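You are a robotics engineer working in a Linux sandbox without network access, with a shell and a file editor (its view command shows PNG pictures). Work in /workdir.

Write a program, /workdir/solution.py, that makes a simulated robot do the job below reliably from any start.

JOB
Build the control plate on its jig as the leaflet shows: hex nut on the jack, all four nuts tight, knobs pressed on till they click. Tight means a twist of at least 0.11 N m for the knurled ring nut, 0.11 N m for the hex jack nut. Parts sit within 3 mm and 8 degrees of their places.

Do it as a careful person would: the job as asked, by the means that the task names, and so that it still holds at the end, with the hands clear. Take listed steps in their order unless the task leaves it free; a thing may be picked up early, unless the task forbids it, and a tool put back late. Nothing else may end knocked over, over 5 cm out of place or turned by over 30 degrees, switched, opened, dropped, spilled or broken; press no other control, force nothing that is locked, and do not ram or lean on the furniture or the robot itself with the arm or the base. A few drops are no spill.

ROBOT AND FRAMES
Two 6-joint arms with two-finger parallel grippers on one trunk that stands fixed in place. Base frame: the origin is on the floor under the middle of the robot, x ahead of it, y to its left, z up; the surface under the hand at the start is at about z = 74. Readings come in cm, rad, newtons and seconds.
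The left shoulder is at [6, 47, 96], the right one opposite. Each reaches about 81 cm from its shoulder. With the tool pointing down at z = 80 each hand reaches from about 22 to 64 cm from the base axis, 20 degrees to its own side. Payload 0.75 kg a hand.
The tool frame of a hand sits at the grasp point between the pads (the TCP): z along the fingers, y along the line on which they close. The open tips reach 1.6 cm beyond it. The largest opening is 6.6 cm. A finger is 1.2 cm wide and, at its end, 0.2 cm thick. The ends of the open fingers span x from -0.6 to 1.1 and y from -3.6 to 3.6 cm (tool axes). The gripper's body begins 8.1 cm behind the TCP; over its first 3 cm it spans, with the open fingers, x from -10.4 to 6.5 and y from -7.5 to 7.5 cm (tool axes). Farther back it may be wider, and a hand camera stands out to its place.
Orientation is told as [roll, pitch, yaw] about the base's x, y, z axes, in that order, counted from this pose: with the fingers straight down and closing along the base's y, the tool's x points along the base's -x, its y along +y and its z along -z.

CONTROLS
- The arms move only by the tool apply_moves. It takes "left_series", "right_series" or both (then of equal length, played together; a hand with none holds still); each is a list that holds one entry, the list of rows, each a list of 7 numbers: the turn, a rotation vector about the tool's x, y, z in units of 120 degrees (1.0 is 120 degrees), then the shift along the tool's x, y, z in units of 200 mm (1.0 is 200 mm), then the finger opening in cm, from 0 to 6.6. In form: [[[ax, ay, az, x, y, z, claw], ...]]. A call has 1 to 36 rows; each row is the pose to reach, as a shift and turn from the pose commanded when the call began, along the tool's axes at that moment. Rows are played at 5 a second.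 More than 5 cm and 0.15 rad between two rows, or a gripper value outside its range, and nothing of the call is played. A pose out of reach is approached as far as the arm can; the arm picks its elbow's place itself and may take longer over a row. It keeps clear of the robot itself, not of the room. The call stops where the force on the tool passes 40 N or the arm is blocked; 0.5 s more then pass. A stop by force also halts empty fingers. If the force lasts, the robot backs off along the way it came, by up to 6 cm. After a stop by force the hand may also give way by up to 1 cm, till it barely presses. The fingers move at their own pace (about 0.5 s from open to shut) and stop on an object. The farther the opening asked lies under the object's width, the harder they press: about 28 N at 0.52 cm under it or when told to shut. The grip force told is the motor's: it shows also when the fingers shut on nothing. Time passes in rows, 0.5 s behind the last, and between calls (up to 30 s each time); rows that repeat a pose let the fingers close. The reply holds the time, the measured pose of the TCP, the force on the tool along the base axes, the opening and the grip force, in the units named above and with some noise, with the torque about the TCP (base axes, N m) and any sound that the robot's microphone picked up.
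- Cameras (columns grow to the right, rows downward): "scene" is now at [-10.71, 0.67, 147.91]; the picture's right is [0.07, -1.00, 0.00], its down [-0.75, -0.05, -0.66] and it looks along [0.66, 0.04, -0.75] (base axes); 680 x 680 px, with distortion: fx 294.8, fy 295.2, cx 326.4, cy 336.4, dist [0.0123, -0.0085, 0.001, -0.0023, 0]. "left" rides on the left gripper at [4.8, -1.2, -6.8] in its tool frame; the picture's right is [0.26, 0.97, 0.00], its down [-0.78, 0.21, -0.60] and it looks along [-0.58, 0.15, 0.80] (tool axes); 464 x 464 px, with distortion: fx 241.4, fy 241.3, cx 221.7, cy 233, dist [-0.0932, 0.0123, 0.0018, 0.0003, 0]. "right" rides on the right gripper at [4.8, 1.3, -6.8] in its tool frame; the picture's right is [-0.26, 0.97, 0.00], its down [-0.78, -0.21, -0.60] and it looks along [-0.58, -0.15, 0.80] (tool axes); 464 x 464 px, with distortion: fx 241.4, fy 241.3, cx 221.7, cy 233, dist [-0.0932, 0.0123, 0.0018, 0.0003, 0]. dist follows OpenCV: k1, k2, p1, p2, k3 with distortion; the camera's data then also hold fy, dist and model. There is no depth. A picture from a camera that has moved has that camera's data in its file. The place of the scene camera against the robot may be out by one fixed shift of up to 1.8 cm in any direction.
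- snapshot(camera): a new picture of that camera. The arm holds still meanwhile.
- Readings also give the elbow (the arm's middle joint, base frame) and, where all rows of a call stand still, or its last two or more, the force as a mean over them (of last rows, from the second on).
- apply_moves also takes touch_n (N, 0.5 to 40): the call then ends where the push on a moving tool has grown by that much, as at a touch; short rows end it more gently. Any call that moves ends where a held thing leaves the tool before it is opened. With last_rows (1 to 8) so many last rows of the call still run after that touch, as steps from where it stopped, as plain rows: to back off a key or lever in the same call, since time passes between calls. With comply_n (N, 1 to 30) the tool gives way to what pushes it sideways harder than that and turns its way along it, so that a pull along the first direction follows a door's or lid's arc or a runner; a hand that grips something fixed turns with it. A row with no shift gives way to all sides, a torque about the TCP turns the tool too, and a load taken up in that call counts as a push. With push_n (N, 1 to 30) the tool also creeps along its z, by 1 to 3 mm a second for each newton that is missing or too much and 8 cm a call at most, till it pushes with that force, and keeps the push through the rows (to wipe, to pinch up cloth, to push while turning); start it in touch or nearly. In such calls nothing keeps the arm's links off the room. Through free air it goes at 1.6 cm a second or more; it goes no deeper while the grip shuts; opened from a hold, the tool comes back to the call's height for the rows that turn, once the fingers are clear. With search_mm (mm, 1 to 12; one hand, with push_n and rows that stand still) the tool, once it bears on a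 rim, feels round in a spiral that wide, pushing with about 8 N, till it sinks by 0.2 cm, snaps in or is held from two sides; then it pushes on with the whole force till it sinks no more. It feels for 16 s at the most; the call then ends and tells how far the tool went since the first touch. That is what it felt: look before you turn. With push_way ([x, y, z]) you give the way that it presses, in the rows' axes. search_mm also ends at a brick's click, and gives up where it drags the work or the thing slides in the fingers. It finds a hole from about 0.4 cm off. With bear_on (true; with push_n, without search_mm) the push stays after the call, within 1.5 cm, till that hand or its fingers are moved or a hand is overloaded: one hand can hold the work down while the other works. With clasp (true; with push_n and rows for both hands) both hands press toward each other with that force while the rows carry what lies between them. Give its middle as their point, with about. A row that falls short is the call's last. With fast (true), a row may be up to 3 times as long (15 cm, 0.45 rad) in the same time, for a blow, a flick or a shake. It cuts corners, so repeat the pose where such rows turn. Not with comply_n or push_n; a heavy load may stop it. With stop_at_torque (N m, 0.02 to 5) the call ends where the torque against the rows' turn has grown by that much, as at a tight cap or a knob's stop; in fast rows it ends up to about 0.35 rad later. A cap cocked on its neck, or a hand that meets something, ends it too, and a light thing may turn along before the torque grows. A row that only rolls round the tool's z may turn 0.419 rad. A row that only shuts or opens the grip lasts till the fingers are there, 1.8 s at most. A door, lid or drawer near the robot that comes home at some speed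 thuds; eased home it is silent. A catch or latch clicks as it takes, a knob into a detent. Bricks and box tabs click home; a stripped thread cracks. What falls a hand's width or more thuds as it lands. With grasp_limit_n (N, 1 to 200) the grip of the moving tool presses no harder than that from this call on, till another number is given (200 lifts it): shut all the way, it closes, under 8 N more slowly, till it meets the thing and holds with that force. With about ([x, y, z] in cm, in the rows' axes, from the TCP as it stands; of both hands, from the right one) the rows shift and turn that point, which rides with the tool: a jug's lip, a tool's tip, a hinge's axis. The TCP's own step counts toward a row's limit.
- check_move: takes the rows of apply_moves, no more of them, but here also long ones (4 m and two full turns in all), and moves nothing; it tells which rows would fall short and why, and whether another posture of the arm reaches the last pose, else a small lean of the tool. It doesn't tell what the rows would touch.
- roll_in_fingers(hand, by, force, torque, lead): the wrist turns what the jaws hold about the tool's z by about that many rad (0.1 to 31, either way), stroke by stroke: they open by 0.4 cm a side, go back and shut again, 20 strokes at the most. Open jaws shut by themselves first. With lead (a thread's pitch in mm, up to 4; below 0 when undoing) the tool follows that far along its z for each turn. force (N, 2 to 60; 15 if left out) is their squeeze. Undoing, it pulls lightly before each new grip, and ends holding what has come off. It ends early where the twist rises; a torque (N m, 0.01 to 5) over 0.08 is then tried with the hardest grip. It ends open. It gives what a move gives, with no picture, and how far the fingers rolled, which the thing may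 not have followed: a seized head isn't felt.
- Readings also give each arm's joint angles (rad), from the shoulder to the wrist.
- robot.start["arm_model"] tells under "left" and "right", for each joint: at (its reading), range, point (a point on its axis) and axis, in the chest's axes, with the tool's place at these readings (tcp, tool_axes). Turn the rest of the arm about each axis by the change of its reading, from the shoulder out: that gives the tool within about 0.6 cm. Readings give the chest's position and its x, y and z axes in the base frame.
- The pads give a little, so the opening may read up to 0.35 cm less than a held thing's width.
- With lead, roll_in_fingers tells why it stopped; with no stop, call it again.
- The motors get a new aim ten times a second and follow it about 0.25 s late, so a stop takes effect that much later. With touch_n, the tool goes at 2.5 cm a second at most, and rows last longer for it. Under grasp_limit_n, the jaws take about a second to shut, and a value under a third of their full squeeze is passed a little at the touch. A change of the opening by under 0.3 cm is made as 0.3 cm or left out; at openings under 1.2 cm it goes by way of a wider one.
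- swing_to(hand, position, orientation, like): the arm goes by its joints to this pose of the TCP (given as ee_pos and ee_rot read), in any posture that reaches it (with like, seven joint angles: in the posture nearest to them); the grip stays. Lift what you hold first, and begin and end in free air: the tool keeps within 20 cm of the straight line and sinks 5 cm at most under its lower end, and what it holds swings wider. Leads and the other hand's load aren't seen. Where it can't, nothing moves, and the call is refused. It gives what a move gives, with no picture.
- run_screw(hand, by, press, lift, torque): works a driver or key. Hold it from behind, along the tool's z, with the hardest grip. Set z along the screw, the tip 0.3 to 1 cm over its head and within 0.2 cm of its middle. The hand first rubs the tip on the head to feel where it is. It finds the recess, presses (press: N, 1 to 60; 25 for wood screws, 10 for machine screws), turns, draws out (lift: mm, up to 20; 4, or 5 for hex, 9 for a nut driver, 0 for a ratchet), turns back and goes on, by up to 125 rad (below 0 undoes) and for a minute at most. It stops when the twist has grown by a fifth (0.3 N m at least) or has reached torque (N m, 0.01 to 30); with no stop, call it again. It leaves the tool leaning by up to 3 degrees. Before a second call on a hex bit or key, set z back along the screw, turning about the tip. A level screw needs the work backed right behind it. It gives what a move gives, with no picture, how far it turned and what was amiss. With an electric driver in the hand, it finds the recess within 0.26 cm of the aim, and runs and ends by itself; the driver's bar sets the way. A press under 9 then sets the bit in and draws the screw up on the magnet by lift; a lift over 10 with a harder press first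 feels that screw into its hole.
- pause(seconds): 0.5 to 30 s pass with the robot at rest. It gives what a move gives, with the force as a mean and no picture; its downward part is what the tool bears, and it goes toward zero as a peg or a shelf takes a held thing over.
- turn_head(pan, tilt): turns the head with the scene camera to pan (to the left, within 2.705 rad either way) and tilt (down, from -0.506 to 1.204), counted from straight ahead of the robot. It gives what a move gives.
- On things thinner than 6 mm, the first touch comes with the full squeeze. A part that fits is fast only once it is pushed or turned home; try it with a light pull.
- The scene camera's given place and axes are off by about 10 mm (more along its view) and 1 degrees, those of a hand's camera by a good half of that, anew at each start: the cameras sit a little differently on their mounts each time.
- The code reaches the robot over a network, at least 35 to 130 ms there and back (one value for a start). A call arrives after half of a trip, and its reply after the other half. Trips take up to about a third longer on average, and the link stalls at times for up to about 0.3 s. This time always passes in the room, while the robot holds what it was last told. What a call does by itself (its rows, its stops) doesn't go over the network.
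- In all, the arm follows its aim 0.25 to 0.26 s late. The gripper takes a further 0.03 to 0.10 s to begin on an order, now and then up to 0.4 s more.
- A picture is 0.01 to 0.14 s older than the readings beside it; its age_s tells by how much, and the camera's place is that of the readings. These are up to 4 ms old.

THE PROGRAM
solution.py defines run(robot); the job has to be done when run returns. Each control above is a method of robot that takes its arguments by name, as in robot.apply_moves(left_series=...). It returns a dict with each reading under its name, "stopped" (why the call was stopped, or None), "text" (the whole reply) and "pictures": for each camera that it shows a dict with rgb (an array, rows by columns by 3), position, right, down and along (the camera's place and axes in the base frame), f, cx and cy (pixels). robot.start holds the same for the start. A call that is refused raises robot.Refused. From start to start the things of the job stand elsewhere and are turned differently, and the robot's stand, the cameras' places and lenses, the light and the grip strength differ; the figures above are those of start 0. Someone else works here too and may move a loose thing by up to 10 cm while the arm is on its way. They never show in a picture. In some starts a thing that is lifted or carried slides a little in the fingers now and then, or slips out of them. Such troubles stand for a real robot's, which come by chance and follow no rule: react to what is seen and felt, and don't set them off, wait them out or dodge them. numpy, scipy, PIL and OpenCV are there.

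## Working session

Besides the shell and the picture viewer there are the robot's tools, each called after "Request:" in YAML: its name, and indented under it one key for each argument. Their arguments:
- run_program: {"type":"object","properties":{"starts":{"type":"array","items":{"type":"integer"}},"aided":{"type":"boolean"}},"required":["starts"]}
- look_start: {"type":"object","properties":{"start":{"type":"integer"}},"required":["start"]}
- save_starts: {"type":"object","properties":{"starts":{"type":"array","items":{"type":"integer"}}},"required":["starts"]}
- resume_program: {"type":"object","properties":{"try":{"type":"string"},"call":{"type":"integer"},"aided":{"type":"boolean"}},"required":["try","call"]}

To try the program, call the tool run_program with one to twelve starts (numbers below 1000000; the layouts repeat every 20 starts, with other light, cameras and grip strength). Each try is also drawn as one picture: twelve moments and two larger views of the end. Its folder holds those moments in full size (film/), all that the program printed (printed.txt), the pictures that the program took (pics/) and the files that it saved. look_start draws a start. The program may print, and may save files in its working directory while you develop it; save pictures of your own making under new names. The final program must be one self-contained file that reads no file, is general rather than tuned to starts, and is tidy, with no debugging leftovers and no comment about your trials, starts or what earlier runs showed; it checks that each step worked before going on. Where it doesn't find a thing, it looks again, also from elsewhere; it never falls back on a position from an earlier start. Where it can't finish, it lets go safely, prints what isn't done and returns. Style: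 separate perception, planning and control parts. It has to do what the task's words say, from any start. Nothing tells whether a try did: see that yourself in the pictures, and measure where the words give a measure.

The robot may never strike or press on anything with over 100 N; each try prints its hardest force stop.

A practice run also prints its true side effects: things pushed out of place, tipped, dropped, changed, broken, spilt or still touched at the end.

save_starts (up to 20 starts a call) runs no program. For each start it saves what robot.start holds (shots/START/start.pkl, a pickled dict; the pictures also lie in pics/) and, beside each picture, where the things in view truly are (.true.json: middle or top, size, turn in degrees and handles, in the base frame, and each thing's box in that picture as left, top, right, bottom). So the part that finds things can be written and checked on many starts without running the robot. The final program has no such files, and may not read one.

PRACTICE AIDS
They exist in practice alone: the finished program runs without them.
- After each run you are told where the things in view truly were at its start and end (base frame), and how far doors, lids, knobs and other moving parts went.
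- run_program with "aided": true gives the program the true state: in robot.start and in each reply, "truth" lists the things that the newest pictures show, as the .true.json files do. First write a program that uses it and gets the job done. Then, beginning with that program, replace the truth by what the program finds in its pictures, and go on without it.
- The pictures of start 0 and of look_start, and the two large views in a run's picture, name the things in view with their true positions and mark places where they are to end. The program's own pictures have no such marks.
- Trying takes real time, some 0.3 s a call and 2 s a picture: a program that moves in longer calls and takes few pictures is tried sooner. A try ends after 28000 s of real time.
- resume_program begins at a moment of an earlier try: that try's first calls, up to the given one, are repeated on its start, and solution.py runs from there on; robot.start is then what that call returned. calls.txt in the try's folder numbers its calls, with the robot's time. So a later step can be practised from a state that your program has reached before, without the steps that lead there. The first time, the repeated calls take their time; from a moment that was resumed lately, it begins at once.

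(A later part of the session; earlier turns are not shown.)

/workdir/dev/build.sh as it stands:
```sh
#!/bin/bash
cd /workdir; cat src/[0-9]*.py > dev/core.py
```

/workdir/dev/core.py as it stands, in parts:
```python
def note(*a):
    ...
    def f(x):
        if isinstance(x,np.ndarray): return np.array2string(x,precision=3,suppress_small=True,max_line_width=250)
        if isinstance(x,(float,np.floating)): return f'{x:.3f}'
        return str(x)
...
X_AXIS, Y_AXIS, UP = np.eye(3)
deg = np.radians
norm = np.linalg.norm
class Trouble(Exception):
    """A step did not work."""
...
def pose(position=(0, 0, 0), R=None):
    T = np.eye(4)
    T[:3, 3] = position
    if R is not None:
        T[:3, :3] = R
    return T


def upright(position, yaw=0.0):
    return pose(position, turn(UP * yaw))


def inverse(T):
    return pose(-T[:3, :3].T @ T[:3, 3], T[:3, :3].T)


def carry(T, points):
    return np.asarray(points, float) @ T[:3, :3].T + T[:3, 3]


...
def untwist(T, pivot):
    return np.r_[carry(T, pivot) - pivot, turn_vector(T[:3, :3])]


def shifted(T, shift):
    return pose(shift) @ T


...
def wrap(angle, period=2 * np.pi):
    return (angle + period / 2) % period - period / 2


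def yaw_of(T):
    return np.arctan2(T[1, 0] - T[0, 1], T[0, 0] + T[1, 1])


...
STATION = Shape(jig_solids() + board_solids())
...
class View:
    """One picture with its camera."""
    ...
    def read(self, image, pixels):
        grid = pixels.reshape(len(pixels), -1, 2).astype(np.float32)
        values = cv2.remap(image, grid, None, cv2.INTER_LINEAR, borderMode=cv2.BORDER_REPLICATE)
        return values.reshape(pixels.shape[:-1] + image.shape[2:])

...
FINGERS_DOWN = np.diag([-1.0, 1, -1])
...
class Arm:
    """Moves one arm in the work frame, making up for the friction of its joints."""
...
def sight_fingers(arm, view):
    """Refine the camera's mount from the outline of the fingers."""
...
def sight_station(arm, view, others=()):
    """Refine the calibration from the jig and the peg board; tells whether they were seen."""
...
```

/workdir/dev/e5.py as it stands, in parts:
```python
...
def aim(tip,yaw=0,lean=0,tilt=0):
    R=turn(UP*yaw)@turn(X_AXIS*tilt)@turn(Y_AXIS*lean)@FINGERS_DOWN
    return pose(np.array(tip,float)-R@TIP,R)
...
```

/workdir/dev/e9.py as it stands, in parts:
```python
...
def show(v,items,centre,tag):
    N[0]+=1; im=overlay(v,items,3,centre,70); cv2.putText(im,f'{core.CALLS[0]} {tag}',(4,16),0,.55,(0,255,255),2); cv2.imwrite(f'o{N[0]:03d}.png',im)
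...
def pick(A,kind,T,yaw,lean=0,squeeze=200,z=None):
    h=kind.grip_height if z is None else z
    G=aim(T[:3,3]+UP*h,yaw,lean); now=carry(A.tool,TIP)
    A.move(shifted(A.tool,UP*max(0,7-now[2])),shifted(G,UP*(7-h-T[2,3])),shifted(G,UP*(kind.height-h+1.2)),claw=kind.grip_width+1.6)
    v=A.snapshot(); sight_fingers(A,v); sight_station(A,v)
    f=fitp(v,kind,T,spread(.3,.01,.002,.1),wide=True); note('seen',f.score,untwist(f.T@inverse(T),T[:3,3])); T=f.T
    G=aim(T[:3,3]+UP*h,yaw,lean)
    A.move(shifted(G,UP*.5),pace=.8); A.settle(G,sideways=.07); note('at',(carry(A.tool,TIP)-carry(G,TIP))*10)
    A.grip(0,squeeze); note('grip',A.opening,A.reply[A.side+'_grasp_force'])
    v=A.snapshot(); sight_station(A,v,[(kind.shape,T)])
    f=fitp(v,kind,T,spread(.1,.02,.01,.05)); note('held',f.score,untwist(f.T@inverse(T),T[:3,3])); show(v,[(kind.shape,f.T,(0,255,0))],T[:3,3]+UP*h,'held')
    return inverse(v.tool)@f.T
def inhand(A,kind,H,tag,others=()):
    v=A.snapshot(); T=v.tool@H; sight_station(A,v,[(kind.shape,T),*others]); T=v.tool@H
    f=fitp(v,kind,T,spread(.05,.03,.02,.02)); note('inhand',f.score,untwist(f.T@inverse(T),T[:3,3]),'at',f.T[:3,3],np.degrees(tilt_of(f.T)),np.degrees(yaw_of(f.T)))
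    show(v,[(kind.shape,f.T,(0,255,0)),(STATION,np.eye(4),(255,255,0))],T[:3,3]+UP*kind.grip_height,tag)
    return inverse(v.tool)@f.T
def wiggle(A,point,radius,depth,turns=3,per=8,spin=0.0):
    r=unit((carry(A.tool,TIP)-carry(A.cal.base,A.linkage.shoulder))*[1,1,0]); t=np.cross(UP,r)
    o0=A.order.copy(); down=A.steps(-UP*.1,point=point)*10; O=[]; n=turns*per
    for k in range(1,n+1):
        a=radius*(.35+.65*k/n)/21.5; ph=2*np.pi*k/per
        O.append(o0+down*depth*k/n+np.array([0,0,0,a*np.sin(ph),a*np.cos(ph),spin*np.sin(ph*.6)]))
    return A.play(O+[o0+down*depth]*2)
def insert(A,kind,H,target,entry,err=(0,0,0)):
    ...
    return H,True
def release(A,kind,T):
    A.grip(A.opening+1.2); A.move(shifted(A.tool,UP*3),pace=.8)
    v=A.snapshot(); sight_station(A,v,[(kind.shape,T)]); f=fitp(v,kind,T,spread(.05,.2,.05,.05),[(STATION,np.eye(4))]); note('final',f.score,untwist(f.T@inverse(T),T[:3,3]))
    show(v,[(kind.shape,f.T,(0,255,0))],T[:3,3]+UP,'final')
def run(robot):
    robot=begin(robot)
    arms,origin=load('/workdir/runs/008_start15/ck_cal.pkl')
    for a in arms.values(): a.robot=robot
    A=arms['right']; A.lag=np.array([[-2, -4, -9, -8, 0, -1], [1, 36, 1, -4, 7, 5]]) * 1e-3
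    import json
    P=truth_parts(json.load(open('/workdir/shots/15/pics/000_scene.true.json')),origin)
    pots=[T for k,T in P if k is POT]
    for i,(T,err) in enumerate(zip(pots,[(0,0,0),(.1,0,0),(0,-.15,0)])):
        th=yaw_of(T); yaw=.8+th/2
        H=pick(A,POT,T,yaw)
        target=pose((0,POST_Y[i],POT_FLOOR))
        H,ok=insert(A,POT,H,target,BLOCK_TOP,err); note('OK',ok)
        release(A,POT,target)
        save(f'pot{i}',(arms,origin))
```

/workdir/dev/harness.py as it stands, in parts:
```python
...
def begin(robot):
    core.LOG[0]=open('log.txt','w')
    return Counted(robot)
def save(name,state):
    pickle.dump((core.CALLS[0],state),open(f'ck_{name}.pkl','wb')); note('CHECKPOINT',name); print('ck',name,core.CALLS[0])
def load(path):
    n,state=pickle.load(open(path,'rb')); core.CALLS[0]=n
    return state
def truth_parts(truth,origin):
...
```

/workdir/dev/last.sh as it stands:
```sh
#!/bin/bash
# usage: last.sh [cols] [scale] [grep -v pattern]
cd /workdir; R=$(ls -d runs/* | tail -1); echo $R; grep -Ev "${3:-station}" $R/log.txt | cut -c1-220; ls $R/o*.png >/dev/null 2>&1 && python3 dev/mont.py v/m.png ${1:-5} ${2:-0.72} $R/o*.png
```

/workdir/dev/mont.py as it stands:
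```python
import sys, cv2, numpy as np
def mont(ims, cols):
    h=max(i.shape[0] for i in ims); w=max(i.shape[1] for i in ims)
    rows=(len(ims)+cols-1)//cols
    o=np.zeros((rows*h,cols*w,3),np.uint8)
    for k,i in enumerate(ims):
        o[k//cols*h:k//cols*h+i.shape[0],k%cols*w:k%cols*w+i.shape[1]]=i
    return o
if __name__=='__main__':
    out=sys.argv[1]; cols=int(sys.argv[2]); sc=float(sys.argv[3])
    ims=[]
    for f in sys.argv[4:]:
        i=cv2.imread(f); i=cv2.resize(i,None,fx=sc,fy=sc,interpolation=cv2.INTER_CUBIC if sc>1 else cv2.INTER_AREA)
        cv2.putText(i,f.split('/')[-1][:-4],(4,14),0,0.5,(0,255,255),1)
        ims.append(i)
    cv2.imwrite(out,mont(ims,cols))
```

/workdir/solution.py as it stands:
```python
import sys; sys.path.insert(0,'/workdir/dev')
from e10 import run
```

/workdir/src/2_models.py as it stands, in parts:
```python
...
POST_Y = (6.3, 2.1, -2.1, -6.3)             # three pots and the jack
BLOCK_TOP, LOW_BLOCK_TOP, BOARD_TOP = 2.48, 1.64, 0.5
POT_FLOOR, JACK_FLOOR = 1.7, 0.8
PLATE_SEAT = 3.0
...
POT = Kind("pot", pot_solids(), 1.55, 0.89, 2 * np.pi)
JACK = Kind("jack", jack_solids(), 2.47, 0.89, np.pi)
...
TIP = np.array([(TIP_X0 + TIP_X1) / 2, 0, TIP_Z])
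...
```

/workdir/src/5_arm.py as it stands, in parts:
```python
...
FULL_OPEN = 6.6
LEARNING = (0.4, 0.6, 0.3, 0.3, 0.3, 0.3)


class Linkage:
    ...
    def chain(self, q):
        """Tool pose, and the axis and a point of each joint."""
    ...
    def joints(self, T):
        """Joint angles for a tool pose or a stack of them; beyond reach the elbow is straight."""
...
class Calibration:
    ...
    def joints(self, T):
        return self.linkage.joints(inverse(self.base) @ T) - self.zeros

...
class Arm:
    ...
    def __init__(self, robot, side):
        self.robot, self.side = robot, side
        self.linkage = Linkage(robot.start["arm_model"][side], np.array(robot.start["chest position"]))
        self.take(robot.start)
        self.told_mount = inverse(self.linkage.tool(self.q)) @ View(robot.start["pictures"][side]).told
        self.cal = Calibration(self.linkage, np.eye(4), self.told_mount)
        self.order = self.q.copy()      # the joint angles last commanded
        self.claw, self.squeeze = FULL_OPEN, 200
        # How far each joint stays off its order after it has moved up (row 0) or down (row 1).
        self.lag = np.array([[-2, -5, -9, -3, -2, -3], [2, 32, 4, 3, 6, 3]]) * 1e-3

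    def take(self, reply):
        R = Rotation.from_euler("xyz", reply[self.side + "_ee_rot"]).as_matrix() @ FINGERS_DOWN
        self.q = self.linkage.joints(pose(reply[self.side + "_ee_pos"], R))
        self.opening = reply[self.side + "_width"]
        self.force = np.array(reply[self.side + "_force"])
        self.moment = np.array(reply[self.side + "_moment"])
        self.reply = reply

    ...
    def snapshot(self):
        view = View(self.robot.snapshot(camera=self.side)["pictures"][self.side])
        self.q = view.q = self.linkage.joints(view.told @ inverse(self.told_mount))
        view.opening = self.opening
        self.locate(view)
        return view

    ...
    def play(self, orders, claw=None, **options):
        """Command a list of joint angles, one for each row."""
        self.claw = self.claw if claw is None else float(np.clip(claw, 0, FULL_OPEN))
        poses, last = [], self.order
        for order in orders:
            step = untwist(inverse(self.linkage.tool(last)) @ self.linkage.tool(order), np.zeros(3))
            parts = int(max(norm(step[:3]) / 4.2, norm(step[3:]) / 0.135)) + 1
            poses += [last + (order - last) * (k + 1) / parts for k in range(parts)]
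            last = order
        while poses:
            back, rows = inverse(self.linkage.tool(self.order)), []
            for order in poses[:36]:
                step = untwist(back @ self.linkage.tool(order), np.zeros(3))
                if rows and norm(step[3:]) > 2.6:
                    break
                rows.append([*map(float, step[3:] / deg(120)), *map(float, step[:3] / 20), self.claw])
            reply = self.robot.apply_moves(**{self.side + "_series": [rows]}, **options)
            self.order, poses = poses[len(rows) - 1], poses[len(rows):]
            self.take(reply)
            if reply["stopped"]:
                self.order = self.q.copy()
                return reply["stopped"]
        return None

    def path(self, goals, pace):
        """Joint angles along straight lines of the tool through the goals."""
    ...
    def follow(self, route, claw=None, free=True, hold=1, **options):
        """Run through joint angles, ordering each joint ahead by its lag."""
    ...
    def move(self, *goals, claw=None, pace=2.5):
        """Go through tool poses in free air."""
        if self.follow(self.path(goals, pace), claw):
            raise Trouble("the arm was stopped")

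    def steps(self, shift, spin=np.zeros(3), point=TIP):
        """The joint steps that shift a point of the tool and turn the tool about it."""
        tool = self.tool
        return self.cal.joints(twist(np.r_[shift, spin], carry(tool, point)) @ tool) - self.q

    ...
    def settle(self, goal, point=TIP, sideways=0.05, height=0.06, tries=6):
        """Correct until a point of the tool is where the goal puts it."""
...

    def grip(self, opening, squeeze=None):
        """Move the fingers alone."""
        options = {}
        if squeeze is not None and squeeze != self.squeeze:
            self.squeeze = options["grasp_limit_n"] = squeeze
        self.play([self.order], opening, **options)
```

```bash
cd /workdir; python3 - <<'E'
s=open('src/5_arm.py').read()
i=s.index('    def steps(self')
j=s.index('    def grip(self')
new='''    def steps(self, shift, point=TIP):
        """Joint steps for a small shift of a point of the tool, by the shoulder and the light wrist joints."""
        tool, axes, points = self.linkage.chain(self.q + self.cal.zeros)
        rates = np.cross(axes, carry(tool, point) - points) @ self.cal.base[:3, :3].T
        ease = np.array([0.1, 1, 0.1, 1, 1, 0])
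        return ease * (np.linalg.pinv(rates.T * ease) @ shift)

    def taken_up(self, step):
        """The order at which the joints are just about to follow a step."""
        band = (self.lag[1] - self.lag[0]) * SURE_PLAY
        return self.order + np.where(step > 4e-4, band * (1 - self.play_used), 0) \\
            - np.where(step < -4e-4, band * self.play_used, 0)

    def nudge(self, shift, point=TIP):
        """Shift the tool a little from where it is."""
        step, count = self.steps(shift, point), int(norm(shift) / 0.2) + 1
        if shift[2] < 0.1:
            step[1] = max(step[1], 0)
        order = self.taken_up(step)
        self.check(self.play([order + step * min(1, (k + 1) / count) for k in range(count + 1)]))

    def glide(self, goal, point=TIP, sideways=0.07, height=0.06, tries=7):
        """Come down until a point of the tool is where the goal puts it; tells what is left."""
        for left in range(tries, -1, -1):
            miss = carry(goal, point) - carry(self.tool, point)
            aligned = norm(miss[:2]) < sideways or left < 3
            if left == 0 or aligned and abs(miss[2]) < height:
                return miss
            if miss[2] > 2 * height:
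                self.move(shifted(self.tool, UP * 0.8), shifted(goal, UP * 0.3), pace=0.5)
            else:
                drop = max(-miss[2], 0)
                self.nudge(np.r_[miss[:2], -drop if aligned and drop < 0.3 else -drop * 0.55], point)

    def wiggle(self, radius, depth, point=TIP, spin=0.0, turns=3):
        """Bear down while the wrist leads the tool round a widening spiral."""
        down = self.steps(-UP * depth, point)
        order, share = self.taken_up(down), np.arange(1, 8 * turns + 1) / (8 * turns)
        size, phase = radius * (0.35 + 0.65 * share) / 21.5, 2 * np.pi * turns * share
        orders = order + np.outer(share, down)
        orders[:, 3:] += np.c_[size * np.sin(phase), size * np.cos(phase), spin * np.sin(phase * 2 / 3)]
        self.check(self.play([*orders, order + down, order + down]))

    @staticmethod
    def check(stopped):
        if stopped:
            raise Trouble("the arm was stopped")

'''
s=s[:i]+new+s[j:]
s=s.replace('''        if self.follow(self.path(goals, pace), claw):
            raise Trouble("the arm was stopped")
''','''        self.check(self.follow(self.path(goals, pace), claw))
''')
s=s.replace("LEARNING = (0.4, 0.6, 0.3, 0.3, 0.3, 0.3)\n","LEARNING = (0.4, 0.6, 0.3, 0.3, 0.3, 0.3)\nSURE_PLAY = (0.7, 0.9, 0.7, 0.7, 0.7, 0.7)\n")
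s=s.replace('''[2, 32, 4, 3, 6, 3]]) * 1e-3
''','''[2, 32, 4, 3, 6, 3]]) * 1e-3
        self.play_used = np.full(6, 0.5)    # 1 where a joint is about to move up, 0 where down
''')
s=s.replace('''            self.order, poses = poses[len(rows) - 1], poses[len(rows):]
            self.take(reply)
            if reply["stopped"]:
                self.order = self.q.copy()
''','''            band = np.maximum(self.lag[1] - self.lag[0], 2e-3) * SURE_PLAY
            for order in poses[:len(rows)]:
                self.play_used, self.order = np.clip(self.play_used + (order - self.order) / band, 0, 1), order
            poses = poses[len(rows):]
            self.take(reply)
            if reply["stopped"]:
                self.order, self.play_used = self.q.copy(), np.clip(self.lag[1] / band, 0, 1)
''')
open('src/5_arm.py','w').write(s)
s=open('src/2_models.py').read()
s=s.replace("POT_FLOOR, JACK_FLOOR = 1.7, 0.8","POT_FLOOR, JACK_FLOOR = 1.8, 0.85")
open('src/2_models.py','w').write(s)
s=open('dev/e9.py').read()
s=s.replace("A.move(shifted(G,UP*.5),pace=.8); A.settle(G,sideways=.07);","A.move(shifted(G,UP*.6),pace=.8); A.glide(G,sideways=.1);")
i=s.index('def wiggle'); j=s.index('def release')
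s=s[:i]+'''def insert(A,kind,H,target,entry,err=(0,0,0),spin=0.0):
    G=target@inverse(H); p=H[:3,3]; rise=entry-target[2,3]
    up=UP*max(0,6.5-(A.tool@H)[2,3])
    A.move(shifted(A.tool,up),shifted(G,UP*(6.5-target[2,3])),shifted(G,UP*(rise+.8)))
    H=inhand(A,kind,H,'hover'); G=shifted(target@inverse(H),err); p=H[:3,3]
    pos=lambda: ((A.tool@H)[:3,3]-target[:3,3])*10
    A.glide(shifted(G,UP*(rise+.15)),p,sideways=.05,height=.08); note('above',pos())
    A.nudge(-UP*(pos()[2]/10-rise+.25),p); note('down',pos(),A.force)
    for i in range(4):
        if pos()[2]/10<rise-.18: break
        A.wiggle(.3+.1*i,.12,p,spin); note('wiggle',pos(),A.force)
    else: inhand(A,kind,H,'fail'); return H,False
    for i in range(3):
        if pos()[2]<1.2: break
        if i==0: A.nudge(-UP*(pos()[2]/10),p)
        else: A.wiggle(.15,.15,p,.05,1)
        note('home',pos(),A.force)
    inhand(A,kind,H,'home')
    return H,True
'''+s[j:]
i=s.index('def run')
s=s[:i]+'''def run(robot):
    robot=begin(robot)
    arms,origin=load('/workdir/runs/008_start15/ck_cal.pkl')
    for a in arms.values(): a.robot=robot; a.play_used=np.full(6,.5)
    A=arms['right']; A.lag=np.array([[-2, -4, -9, -8, 0, -1], [1, 36, 1, -4, 7, 5]]) * 1e-3
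    import json
    P=truth_parts(json.load(open('/workdir/shots/15/pics/000_scene.true.json')),origin)
    pots=[T for k,T in P if k is POT]
    for i,(T,err) in enumerate(zip(pots,[(-.12,0.08,0),(.15,0,0),(0,-.15,0)])):
        th=yaw_of(T); yaw=.8+th/2
        H=pick(A,POT,T,yaw)
        target=pose((0,POST_Y[i],POT_FLOOR))
        H,ok=insert(A,POT,H,target,BLOCK_TOP,err); note('OK',ok)
        release(A,POT,target)
        save(f'pot{i}',(arms,origin))
    # bring the jack over with the left arm
    L=arms['left']; T=[T for k,T in P if k is JACK][0]
    A.move(shifted(A.tool,UP*5),aim(np.array([26,-34,95])-origin,deg(30)))
    L.grip(5)
    for w in(3.5,5):
        L.grip(w); v=L.snapshot(); sight_fingers(L,v)
    for tip,yaw,lean in [((-6,12,12),-60,-15),((-8,10,9),-100,-10),((-8,10,8),-20,-10),((-8,10,8),-140,0),((-6,8,8),-60,-25)]:
        L.move(aim(tip,deg(yaw),deg(lean))); v=L.snapshot(); sight_fingers(L,v); sight_station(L,v)
    H=pick(L,JACK,T,deg(-50)); S=upright((-11,4,0),yaw_of(T)); G=S@inverse(H)
    L.move(shifted(L.tool,UP*4),shifted(G,UP*4),shifted(G,UP*.6)); L.glide(G); note('put',(L.tool@H)[:3,3]); release(L,JACK,S)
    L.move(shifted(L.tool,UP*6),aim(np.array([26,34,100])-origin,deg(-30)))
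    H=pick(A,JACK,S,.8+wrap(yaw_of(S),np.pi)/2)
    target=upright((0,POST_Y[3],JACK_FLOOR),yaw_of(S)-wrap(yaw_of(S),np.pi))
    H,ok=insert(A,JACK,H,target,LOW_BLOCK_TOP,(0,0,0),.04); note('OK',ok); release(A,JACK,target)
    save('jack',(arms,origin))
'''
open('dev/e9.py','w').write(s)
E
bash dev/build.sh; sed -i 's/e10/e9/' solution.py
```

```text
(no output)
```

Request:
resume_program:
  try: "008_start15"
  call: 25

```text
start 15: the program ran to its end; ended at 256 s after 133 calls; force stops 0; side effects: none; picture: runs/015_start15/film.png
truly, at the start (base frame, cm): control pot middle [32.2, 4.2, 75.6], turned -60.0 degrees; control pot middle [28.6, -13.4, 75.6], turned -144.0 degrees; control pot middle [34.3, -6.5, 75.6], turned 109.0 degrees; jack socket middle [34.2, 20.1, 75.5], turned 22.0 degrees; bare control plate middle [52.0, -10.0, 75.8], turned -90.0 degrees; brass washer middle [37.4, -25.9, 75.7], turned 90.0 degrees; brass washer middle [41.8, -25.9, 75.7], turned 90.0 degrees; brass washer middle [46.2, -25.9, 75.7], turned 90.0 degrees; brass washer middle [50.6, -25.9, 75.7], turned 90.0 degrees; knurled ring nut middle [37.4, -31.5, 75.8], turned 90.0 degrees; knurled ring nut middle [41.8, -31.5, 75.8], turned 90.0 degrees; knurled ring nut middle [46.2, -31.5, 75.8], turned 90.0 degrees; hex jack nut middle [50.6, -31.5, 75.8], turned 90.0 degrees; cream dome knob middle [31.4, -0.3, 74.9], turned -91.0 degrees; cream dome knob middle [39.6, 9.7, 74.9], turned -68.0 degrees; cream dome knob middle [25.0, 5.8, 74.9], turned -26.0 degrees
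truly, at the end (base frame, cm): control pot middle [39.4, -3.7, 77.4], turned -89.0 degrees; control pot middle [39.4, -7.9, 77.4], turned -91.0 degrees; control pot middle [39.4, -12.1, 77.4], turned -89.0 degrees; jack socket middle [38.8, -16.4, 76.5], turned 74.0 degrees; bare control plate middle [52.0, -10.0, 75.8], turned -90.0 degrees; brass washer middle [37.4, -25.9, 75.7], turned 90.0 degrees; brass washer middle [41.8, -25.9, 75.7], turned 90.0 degrees; brass washer middle [46.2, -25.9, 75.7], turned 90.0 degrees; brass washer middle [50.6, -25.9, 75.7], turned 90.0 degrees; knurled ring nut middle [37.4, -31.5, 75.8], turned 90.0 degrees; knurled ring nut middle [41.8, -31.5, 75.8], turned 90.0 degrees; knurled ring nut middle [46.2, -31.5, 75.8], turned 90.0 degrees; hex jack nut middle [50.6, -31.5, 75.8], turned 90.0 degrees; cream dome knob middle [31.4, -0.3, 74.9], turned -91.0 degrees; cream dome knob middle [39.6, 9.7, 74.9], turned -68.0 degrees; cream dome knob middle [25.0, 5.8, 74.9], turned -26.0 degrees
ck pot0 49
ck pot1 73
ck pot2 98
ck jack 158
```

```bash
cd /workdir; dev/last.sh 6 0.6 'station|seen|held'
```

```text
runs/015_start15
[33] at [ 0.108 -1.358  0.051]
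[34] grip 0.750 25.600
[37] inhand 0.775 [-0.017 -0.005  0.041  0.002  0.003  0.003] at [0.111 6.371 4.118] 0.704 0.250
[41] above [-1.548  0.507  7.609]
[42] down [-0.7    1.507  5.688] [-1.7 -2.9  2.6]
[43] wiggle [-0.805  0.678  3.489] [ -7.6 -10.    0.7]
[44] home [-0.382  0.895  1.681] [-1.9 -1.2  2.4]
[45] home [-0.236  1.153 -0.126] [-1.4 -2.7  1.8]
[46] inhand 0.781 [-0.02  -0.03   0.03  -0.012  0.002  0.018] at [0.011 6.354 1.825] 0.526 1.099
[46] OK True
[49] final 0.758 [ 0.023  0.062 -0.003  0.011 -0.012  0.02 ]
[49] CHECKPOINT pot0
[56] at [-0.078  0.578 -0.095]
[57] grip 0.710 27.000
[60] inhand 0.777 [-0.003  0.023  0.     0.014 -0.005 -0.022] at [0.144 2.043 3.28 ] 0.996 -1.360
[65] above [1.806 0.674 7.952]
[66] down [1.906 0.374 6.951] [-0.5 -1.5  5.4]
[67] wiggle [-0.953  0.19   2.927] [-4.4 -3.2  2.4]
[68] home [-0.953  0.188  1.626] [-4.6 -3.2  1.8]
[69] home [-0.638  0.221  0.238] [-8.7 -7.3  2.4]
[70] inhand 0.748 [ 0.009  0.019  0.001  0.006 -0.006 -0.012] at [0.064 2.082 1.813] 1.020 -1.027
[70] OK True
[73] final 0.752 [ 0.057 -0.028  0.012 -0.002  0.001 -0.015]
[73] CHECKPOINT pot1
[78] at [-0.889 -0.301 -0.051]
[79] grip 0.750 26.100
[83] inhand 0.683 [-0.002  0.014  0.01  -0.004 -0.008  0.014] at [ 0.143 -1.994  3.37 ] 0.640 0.793
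[90] above [-0.494 -1.682  6.669]
[91] down [-0.693 -1.485  6.269] [-4.2 -4.6  3.4]
[92] wiggle [-1.463  0.015  3.958] [ 0.2 -0.2  3.1]
[93] home [-1.01  -0.056  1.349] [-0.6 -0.3  2.2]
[94] home [-0.851  0.241  0.146] [0.8 1.9 7. ]
[95] inhand 0.630 [ 0.001  0.021 -0.001  0.015  0.002 -0.009] at [ 0.101 -2.067  1.804] 0.484 0.653
[95] OK True
[98] final 0.737 [ 0.075  0.045  0.021  0.007 -0.006  0.006]
[98] CHECKPOINT pot2
[120] at [0.15  0.968 0.23 ]
[121] grip 0.710 25.800
[128] put [-10.932   3.957  -0.051]
[131] final 0.751 [ 0.047 -0.085  0.07  -0.005 -0.001  0.026]
[142] at [ 0.414  0.537 -0.129]
[143] grip 0.750 25.900
[146] inhand 0.709 [-0.024  0.007  0.001  0.003  0.007  0.003] at [ 0.217 -6.098  2.821] 0.497 179.978
[149] above [ 0.389 -0.172  8.795]
[150] down [1.753 0.547 8.448] [-2.4 -1.1  7. ]
[151] wiggle [3.221 0.271 8.239] [-0.5 -0.5  6.6]
[152] wiggle [ 3.669 -0.314  7.955] [-3.4 -4.2  7.2]
[153] wiggle [3.596 0.585 7.449] [-3.5 -3.3 10.8]
[154] wiggle [3.836 0.195 7.457] [-2.7 -3.4  9.8]
[155] inhand 0.660 [ 0.008 -0.015  0.012 -0.012  0.001  0.028] at [ 0.542 -6.358  1.611] 0.796 -177.701
[155] OK False
[158] final 0.241 [-0.173 -0.064 -0.324 -0.031  0.058 -0.006]
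[158] CHECKPOINT jack
```

```bash
cd /workdir; R=runs/015_start15; grep -E "seen|held|station" $R/log.txt | tail -22; python3 dev/mont.py v/m.png 3 1.1 $(ls $R/o*.png | tail -6)
```

```text
[75] station right 0.525 0.724 527.841 [-0.107  0.103  0.062 -0.003 -0.002 -0.   ]
[75] seen 0.691 [-0.017  0.023 -0.001 -0.     0.001 -0.003]
[80] station right 0.700 0.701 239.106 [-0.074  0.076  0.011 -0.001 -0.002 -0.   ]
[80] held 0.612 [-0.047 -0.125 -0.01  -0.016  0.002 -0.007]
[83] station right 0.637 0.711 292.129 [ 0.123 -0.032 -0.037 -0.    -0.001 -0.   ]
[95] station right 0.681 0.711 254.820 [ 0.086  0.004 -0.042  0.    -0.    -0.   ]
[98] station right 0.517 0.719 346.012 [ 0.029  0.018 -0.017 -0.001  0.    -0.001]
[106] station left 28.141 0.727 744.465 [ 0.929  1.537 -0.591 -0.015  0.076  0.09 ]
[108] station left 1.851 0.788 585.359 [ 0.049 -0.09   0.128 -0.005 -0.002 -0.   ]
[110] station left 1.134 0.691 228.947 [-0.086 -0.016  0.009  0.001 -0.001  0.   ]
[112] station left 0.853 0.721 527.637 [ 0.08   0.007  0.064 -0.001 -0.002 -0.   ]
[114] station left 0.767 0.706 725.722 [-0.046  0.009  0.013 -0.    -0.    -0.   ]
[116] seen 0.759 [ 0.166 -0.079  0.001 -0.     0.001  0.018]
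[122] held 0.693 [0.069 0.071 0.018 0.01  0.003 0.014]
[131] station left 0.715 0.718 519.306 [-0.126  0.063  0.034  0.001 -0.001 -0.002]
[134] station right 0.431 0.656 211.242 [-0.058 -0.056  0.022 -0.001 -0.001 -0.   ]
[134] seen 0.676 [ 0.026 -0.119  0.001 -0.     0.    -0.015]
[144] station right 0.432 0.798 59.314 [-0.029 -0.05   0.027 -0.    -0.    -0.   ]
[144] held 0.682 [ 0.002  0.004  0.008 -0.004  0.    -0.004]
[146] station right 0.666 0.721 299.414 [ 0.009 -0.023 -0.017  0.002  0.002  0.001]
[155] station right 0.659 0.765 246.177 [ 0.018  0.006 -0.028  0.002  0.002  0.001]
[158] station right 0.523 0.682 416.580 [-0.017 -0.013  0.027 -0.001  0.001  0.   ]
```

View /workdir/v/m.png

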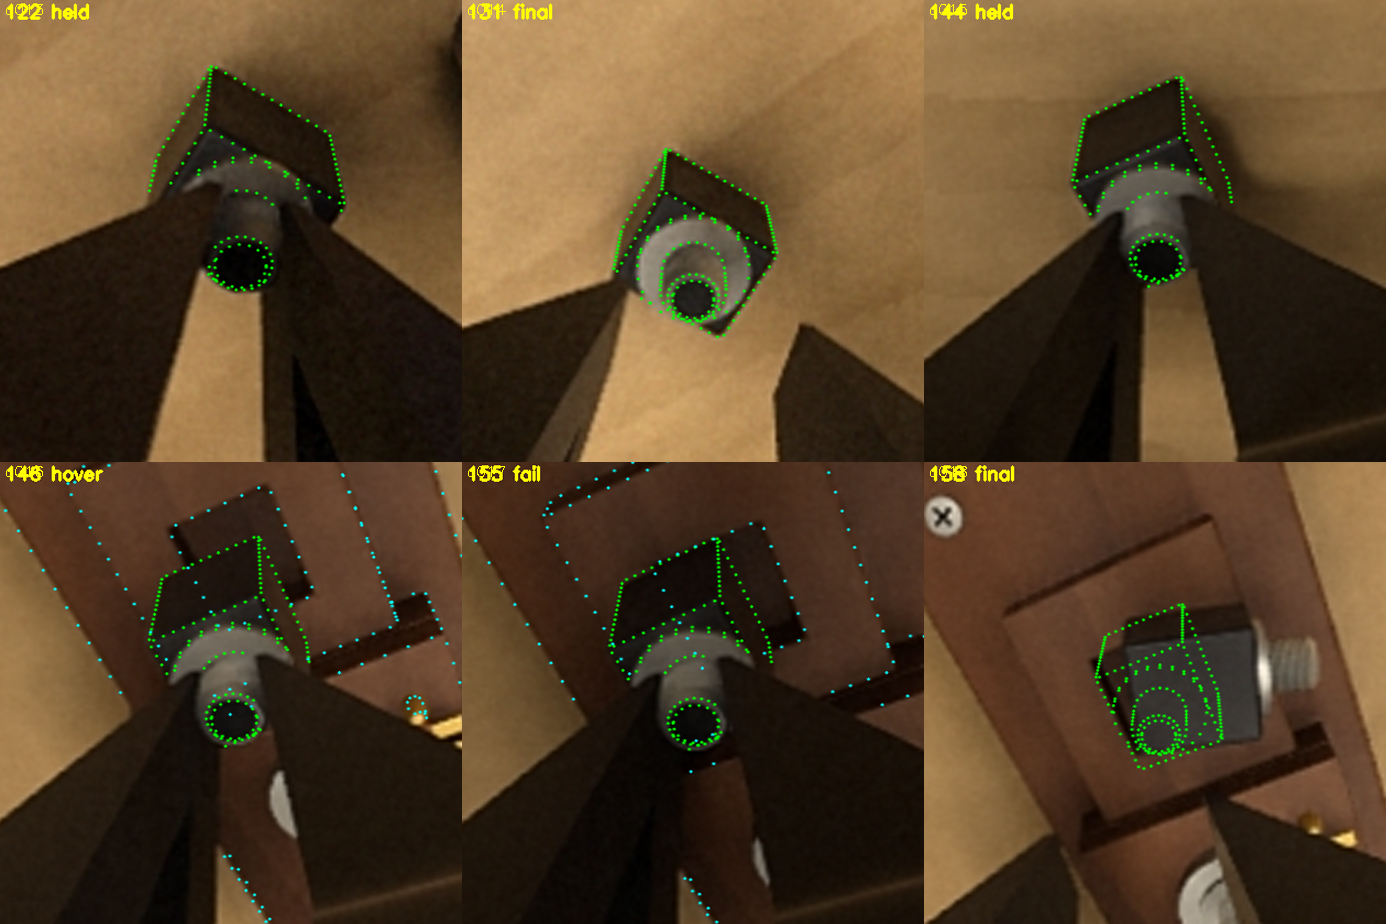

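```bash
cd /workdir; python3 - <<'E'
s=open('src/5_arm.py').read()
i=s.index('    def wiggle(self')
j=s.index('    @staticmethod\n    def check')
new='''    def bearing(self, depth):
        """The joint steps that press straight down, as hard as a spring sunk by depth."""
        tool, axes, points = self.linkage.chain(self.q + self.cal.zeros)
        levers = -np.cross(axes, carry(tool, TIP) - points)[:, 2]
        step = levers * SOFTNESS
        return step * depth / (step @ levers)

    def wiggle(self, radius, depth, spin=0.0, turns=3):
        """Bear down while the wrist leads the tool round a widening spiral."""
        down = self.bearing(depth)
        order, share = self.taken_up(down * [0, 1, 0, 0, 0, 0]) + down, np.arange(1, 11 * turns + 1) / (11 * turns)
        size, phase = (0.08 + radius * share) / 21.5, 2 * np.pi * turns * share
        orders = np.tile(order, (len(share), 1))
        orders[:, 3:] += np.c_[size * np.sin(phase), size * np.cos(phase), spin * np.sin(phase * 5 / 3)]
        self.check(self.play([*orders, order, order]))

'''
s=s[:i]+new+s[j:]
s=s.replace("LEARNING =","SOFTNESS = np.array([0, 1, 0.9, 2.5, 2.3, 0])\nLEARNING =")
open('src/5_arm.py','w').write(s)
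s=open('dev/e9.py').read()
i=s.index('def insert'); j=s.index('def release')
s=s[:i]+'''def insert(A,kind,H,target,entry,spin=0.0,first=True,tries=4,rad=.25,pre=.25):
    G=target@inverse(H); p=H[:3,3]; rise=entry-target[2,3]
    pos=lambda: ((A.tool@H)[:3,3]-target[:3,3])*10
    if first:
        up=UP*max(0,6.5-(A.tool@H)[2,3])
        A.move(shifted(A.tool,up),shifted(G,UP*(6.5-target[2,3])),shifted(G,UP*(rise+.7)))
    for t in range(tries):
        if t or not first: A.move(shifted(A.tool,UP*((rise+1.2)-pos()[2]/10)),shifted(G,UP*(rise+.6)),pace=.6)
        H=inhand(A,kind,H,None); G=target@inverse(H); p=H[:3,3]
        A.glide(shifted(G,UP*(rise+.1)),p,sideways=.06,height=.08); a=pos()
        A.nudge(-UP*max(pos()[2]/10-rise+.05,.05),p); b=pos()
        A.wiggle(rad,pre,spin); note('try',t,a,b,pos(),A.force)
        if pos()[2]/10<rise-.15: break
    else: inhand(A,kind,H,'fail'); return H,False
    for i in range(3):
        if pos()[2]<1.2: break
        if i==0: A.nudge(-UP*(pos()[2]/10),p)
        else: A.wiggle(.08,.15,.05,1)
        note('home',pos(),A.force)
    return H,True
'''+s[j:]
s=s.replace("    show(v,[(kind.shape,f.T,(0,255,0)),(STATION","    if tag: show(v,[(kind.shape,f.T,(0,255,0)),(STATION")
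i=s.index('def run'); j=s.index('    # bring the jack')
s=s[:i]+'''def run(robot):
    robot=begin(robot)
    arms,origin=load('/workdir/runs/015_start15/ck_pot2.pkl')
    for a in arms.values(): a.robot=robot
    A=arms['right']
    import json
    P=truth_parts(json.load(open('/workdir/shots/15/pics/000_scene.true.json')),origin)
'''+s[j:]
i=s.index("    H,ok=insert(A,JACK")
s=s[:i]+'''    save('held',(arms,origin,H,target))
    for k in range(10):
        H,ok=insert(A,JACK,H,target,LOW_BLOCK_TOP,.04,k==0); note('OK',ok)
    inhand(A,JACK,H,'home'); release(A,JACK,target)
    save('jack',(arms,origin))
'''
open('dev/e9.py','w').write(s)
E
bash dev/build.sh
```

```text
(no output)
```

Request:
resume_program:
  try: "015_start15"
  call: 98

```text
start 15: the program ran to its end; ended at 486 s after 185 calls; force stops 0; side effects: none; picture: runs/016_start15/film.png
truly, at the start (base frame, cm): control pot middle [32.2, 4.2, 75.6], turned -60.0 degrees; control pot middle [28.6, -13.4, 75.6], turned -144.0 degrees; control pot middle [34.3, -6.5, 75.6], turned 109.0 degrees; jack socket middle [34.2, 20.1, 75.5], turned 22.0 degrees; bare control plate middle [52.0, -10.0, 75.8], turned -90.0 degrees; brass washer middle [37.4, -25.9, 75.7], turned 90.0 degrees; brass washer middle [41.8, -25.9, 75.7], turned 90.0 degrees; brass washer middle [46.2, -25.9, 75.7], turned 90.0 degrees; brass washer middle [50.6, -25.9, 75.7], turned 90.0 degrees; knurled ring nut middle [37.4, -31.5, 75.8], turned 90.0 degrees; knurled ring nut middle [41.8, -31.5, 75.8], turned 90.0 degrees; knurled ring nut middle [46.2, -31.5, 75.8], turned 90.0 degrees; hex jack nut middle [50.6, -31.5, 75.8], turned 90.0 degrees; cream dome knob middle [31.4, -0.3, 74.9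], turned -91.0 degrees; cream dome knob middle [39.6, 9.7, 74.9], turned -68.0 degrees; cream dome knob middle [25.0, 5.8, 74.9], turned -26.0 degrees
truly, at the end (base frame, cm): control pot middle [39.4, -3.7, 77.4], turned -89.0 degrees; control pot middle [39.4, -7.9, 77.4], turned -91.0 degrees; control pot middle [39.4, -12.1, 77.4], turned -89.0 degrees; jack socket middle [40.0, -16.3, 76.3], turned 90.0 degrees; bare control plate middle [52.0, -10.0, 75.8], turned -90.0 degrees; brass washer middle [37.4, -25.9, 75.7], turned 90.0 degrees; brass washer middle [41.8, -25.9, 75.7], turned 90.0 degrees; brass washer middle [46.2, -25.9, 75.7], turned 90.0 degrees; brass washer middle [50.6, -25.9, 75.7], turned 90.0 degrees; knurled ring nut middle [37.4, -31.5, 75.8], turned 90.0 degrees; knurled ring nut middle [41.8, -31.5, 75.8], turned 90.0 degrees; knurled ring nut middle [46.2, -31.5, 75.8], turned 90.0 degrees; hex jack nut middle [50.6, -31.5, 75.8], turned 90.0 degrees; cream dome knob middle [31.4, -0.3, 74.9], turned -91.0 degrees; cream dome knob middle [39.6, 9.7, 74.9], turned -68.0 degrees; cream dome knob middle [25.0, 5.8, 74.9], turned -26.0 degrees
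ck held 143
ck jack 283
```

```bash
cd /workdir; dev/last.sh 6 0.6 'station|seen|held|inhand'
```

```text
runs/016_start15
[124] at [-0.667 -0.762 -1.19 ]
[125] grip 0.710 25.700
[131] put [-10.947   3.97   -0.054]
[134] final 0.760 [ 0.063  0.043  0.011 -0.006  0.001  0.017]
[141] at [ 0.302  0.208 -0.32 ]
[142] grip 0.750 26.000
[152] try 0 [-0.141 -1.304  8.257] [-0.14  -1.205  8.157] [-2.007 -1.107  4.59 ] [-3.  -2.6  1.6]
[153] home [-2.004 -0.72   0.888] [-1.6 -1.3  3.2]
[153] OK True
[159] try 0 [ 0.005 -0.018  9.116] [-0.496 -0.86   8.642] [-2.115 -0.571  5.266] [-5.8 -3.4  0.7]
[160] home [-2.168 -0.456  2.07 ] [-1.6 -0.4  3.8]
[161] home [-1.877 -0.466  0.27 ] [-4.  -2.8  2.1]
[161] OK True
[168] try 0 [-0.049  0.259  9.308] [-0.295  0.127  8.917] [-2.192 -0.328  4.089] [-6.2 -5.7  1.8]
[169] home [-1.98  -0.614  1.195] [-4.3 -3.1  3.5]
[169] OK True
[175] try 0 [-0.238 -0.111  8.977] [-0.287 -0.183  8.891] [-1.924 -0.402  4.523] [-0.7 -0.8  1.6]
[176] home [-1.42  -0.225  2.31 ] [-1.6 -0.9  2.1]
[177] home [-1.58  -0.293  0.323] [-3.7 -2.8  3.3]
[177] OK True
[186] try 0 [ 0.961 -0.019  9.015] [ 0.962 -0.019  8.915] [ 1.021 -0.443  8.544] [ 0.5 -0.3  9.7]
[195] try 1 [0.593 0.4   9.385] [0.593 0.399 8.985] [-1.904 -0.271  4.077] [-3.4 -2.9  1.2]
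[196] home [-1.73  -0.173  1.078] [-1.9 -2.3  2.6]
[196] OK True
[205] try 0 [0.946 0.005 8.467] [1.129 0.268 8.348] [0.237 1.086 8.052] [-0.1  0.3 11.7]
[211] try 1 [ 0.571 -0.019  9.363] [1.112 0.976 9.032] [ 1.021 -0.471  8.501] [-4.2 -5.2  6.8]
[220] try 2 [-0.537 -0.15   8.285] [-0.437 -0.05   8.285] [-1.619 -0.058  4.831] [-2.4 -0.7  1.6]
[221] home [-1.301  0.191  1.029] [-4.6 -2.   2.6]
[221] OK True
[230] try 0 [-0.747 -0.966  8.801] [-0.562 -1.246  8.712] [-1.323 -2.223  7.957] [-2.8 -3.1  8.2]
[236] try 1 [-0.506  0.267  9.433] [-0.591  0.081  7.938] [-2.214 -0.7    3.298] [1.3 0.5 2. ]
[237] home [-2.222 -0.707  1.298] [-0.8  0.2  3. ]
[238] home [-1.892 -0.909 -0.212] [-2.1 -2.6  4.2]
[238] OK True
[247] try 0 [1.464 0.651 8.796] [1.452 0.47  8.805] [-1.197  0.743  6.639] [0.2 0.8 2.9]
[256] try 1 [0.823 0.127 9.086] [ 0.175 -0.349  8.504] [-1.849 -0.646  5.48 ] [-3.7 -2.3  2.3]
[257] home [-1.454 -0.177  1.263] [-0.7  0.3  4.2]
[258] home [-1.856 -0.4   -0.32 ] [-0.4  1.2  5.8]
[258] OK True
[267] try 0 [-0.306 -0.262  8.524] [-0.405 -0.263  8.323] [-2.299 -0.024  4.749] [-3.2 -2.5  2.3]
[268] home [-1.707  0.331  1.33 ] [-1.5 -0.3  2.9]
[269] home [-1.722  0.045  0.038] [-1.8 -1.7  5. ]
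[269] OK True
[278] try 0 [-0.429  0.584  8.791] [-0.57   0.492  8.594] [-2.18  -0.86   5.174] [-5.3 -4.4  0.8]
[279] home [-2.275 -0.917  0.679] [-2.6 -2.1  1.9]
[279] OK True
[283] final 0.707 [ 0.007  0.022 -0.085  0.012 -0.003  0.009]
[283] CHECKPOINT jack
```

```bash
cd /workdir; R=runs/016_start15; grep -E "seen|held|inhand|station" $R/log.txt | tail -44 | cut -c1-150 | awk 'NR<14 || NR>36'; python3 dev/mont.py v/m.png 3 1.1 $(ls $R/o*.png | tail -3)
```

```text
[108] station left 1.872 0.782 580.677 [ 0.032 -0.059  0.144 -0.004 -0.001 -0.   ]
[110] station left 1.136 0.698 226.891 [-0.094  0.017  0.029  0.001 -0.001  0.   ]
[112] station left 0.848 0.711 525.407 [ 0.078  0.01   0.047  0.001 -0.001 -0.   ]
[114] station left 0.745 0.710 729.465 [-0.05   0.009 -0.017  0.001 -0.001 -0.   ]
[116] seen 0.728 [-0.028 -0.081  0.001 -0.     0.001  0.018]
[126] held 0.695 [-0.019 -0.055  0.018  0.011 -0.     0.006]
[134] station left 0.721 0.717 524.025 [-0.11   0.024  0.031 -0.001 -0.    -0.001]
[137] station right 0.426 0.652 205.141 [-0.063 -0.038  0.003 -0.001 -0.001  0.   ]
[137] seen 0.691 [ 0.03   0.027  0.    -0.     0.    -0.029]
[143] held 0.691 [-0.065 -0.003  0.008 -0.005  0.002  0.001]
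[143] CHECKPOINT held
[145] station right 0.648 0.738 266.711 [-0.006 -0.013 -0.016  0.002  0.002  0.001]
[145] inhand 0.709 [-0.018 -0.006  0.003 -0.002  0.003  0.003] at [ 0.244 -6.166  2.55 ] 0.288 -179.808
[249] inhand 0.647 [-0.02  -0.129 -0.    -0.044  0.008  0.001] at [ 0.1   -6.515  2.217] 2.487 179.813
[260] station right 0.600 0.713 275.060 [ 0.008 -0.006  0.     0.001  0.001 -0.   ]
[260] inhand 0.693 [-0.     0.081  0.007  0.028  0.    -0.016] at [ 0.102 -6.222  2.34 ] 1.399 179.073
[271] station right 0.605 0.730 266.971 [ 0.004  0.008  0.003  0.001  0.001 -0.   ]
[271] inhand 0.670 [-0.    -0.103 -0.004 -0.039 -0.    -0.006] at [ 0.098 -6.52   2.115] 2.647 179.555
[280] station right 0.653 0.772 224.562 [0.005 0.004 0.008 0.002 0.001 0.   ]
[280] inhand 0.612 [ 0.015  0.043  0.     0.02  -0.006 -0.006] at [-0.047 -6.396  0.919] 1.950 179.261
[283] station right 0.532 0.650 427.183 [-0.026 -0.017  0.024  0.001  0.001 -0.   ]
```

View /workdir/v/m.png

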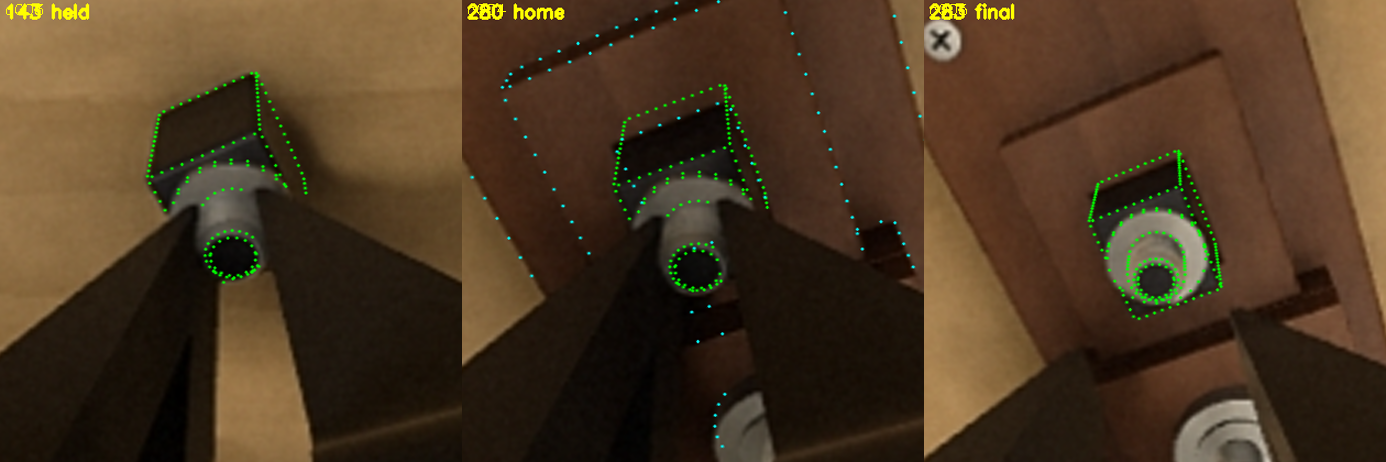

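```bash
cd /workdir; cat > dev/t10.py <<'E'
import sys,pickle; sys.path.insert(0,'/workdir/dev')
from core import *
np.set_printoptions(precision=2,suppress=True,linewidth=200)
for s in (0,5):
    D=pickle.load(open(f'runs/006_start{s}/log.pkl','rb'))
    class R: start=D['start']
    for side in('right',):
        A=Arm(R,side)
        for e in [e for e in D['log'] if e['side']==side][:12]:
            A.take(e['r']); T=A.linkage.tool(A.q); v=View(e['pic']); T2=v.told@inverse(A.told_mount)
            d=untwist(T2@inverse(T),T[:3,3]); ja=np.array(e['r'][side+'_joint angles'])
            print(d[:3]*10,d[3:]*1e3,'tool',T[:3,:3].T@d[:3]*10,(T[:3,3]-e['r'][side+'_ee_pos'])*10, round(np.degrees(yaw_of(T@pose(R=FINGERS_DOWN)))))
E
OMP_NUM_THREADS=1 python3 dev/t10.py
```

```text
[ 0.11  0.32 -0.15] [ 0.4  -0.84 -0.2 ] tool [-0.03  0.34  0.15] [0. 0. 0.] -15
[-0.13  0.08 -0.4 ] [ 0.3  -0.37 -0.33] tool [0.16 0.11 0.38] [0. 0. 0.] 3
[-0.21  0.16 -0.27] [ 1.47 -0.82 -0.21] tool [0.24 0.12 0.26] [0. 0. 0.] -11
[ 0.03 -0.23 -0.75] [ 1.01 -0.88 -0.07] tool [ 0.02 -0.22  0.75] [ 0. -0.  0.] 2
[ 0.68 -0.11 -0.28] [0.74 0.27 0.56] tool [-0.58  0.37  0.28] [-0. -0.  0.] -41
[ 0.3   0.06 -0.1 ] [-0.3   0.34 -1.01] tool [-0.25  0.17  0.12] [ 0.  0. -0.] -24
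[-0.24  0.37 -0.21] [ 0.54 -0.33 -0.29] tool [0.19 0.4  0.22] [ 0. -0.  0.] 9
[ 0.22  0.61 -0.2 ] [-0.81 -1.04 -0.87] tool [-0.11  0.62  0.25] [ 0. -0. -0.] -8
[ 0.9  -0.17 -0.25] [ 0.26 -0.93  0.21] tool [-0.57  0.72  0.25] [0. 0. 0.] -62
[-0.28  0.08 -0.21] [-0.1  -0.85  0.41] tool [0.29 0.1  0.17] [ 0. -0.  0.] 4
[-0.98 -1.22 -0.31] [ 0.11  1.25 -0.02] tool [1.16 1.05 0.3 ] [ 0. -0. -0.] 94
[-0.69 -0.27 -0.28] [ 1.01 -0.19  0.68] tool [0.7  0.19 0.31] [-0.  0.  0.] 34
[-0.15  0.6   0.14] [ 0.57 -0.23  0.03] tool [ 0.11  0.61 -0.14] [ 0.  0. -0.] 4
[ 0.43 -0.09 -0.04] [-0.32 -0.96 -0.88] tool [-0.31  0.27  0.15] [0. 0. 0.] -51
[ 0.38 -1.05 -0.05] [0.26 0.04 0.53] tool [-0.89  0.67  0.06] [ 0. -0.  0.] -107
[ 0.05 -0.02 -0.61] [ 0.68 -0.53 -1.07] tool [-0.15  0.28  0.53] [-0. -0.  0.] -14
[-1.39 -0.36 -0.24] [ 0.69  0.2  -0.16] tool [0.07 1.43 0.27] [-0.  0. -0.] 102
[ 0.11  0.22 -0.06] [-0.68 -0.58 -0.42] tool [-0.04  0.25  0.04] [ 0. -0.  0.] -21
[-0.04  0.18 -0.31] [-0.73 -1.83  0.31] tool [0.05 0.18 0.31] [0. 0. 0.] -3
[0.29 0.31 0.05] [ 1.16 -0.27 -0.46] tool [-0.14  0.39 -0.09] [ 0. -0.  0.] -24
[-0.64  0.25  0.04] [ 1.03 -1.08 -0.21] tool [ 0.44  0.52 -0.03] [-0.  0.  0.] 28
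[-0.37  0.27  0.13] [ 1.24 -1.2   0.39] tool [ 0.29  0.36 -0.12] [ 0. -0.  0.] 14
[-0.6  0.1  0. ] [ 0.04 -0.34  1.28] tool [0.49 0.37 0.  ] [0. 0. 0.] 27
[-0.1  -0.06 -0.37] [ 1.52 -1.74 -0.35] tool [ 0.04 -0.02  0.39] [0. 0. 0.] -15
```

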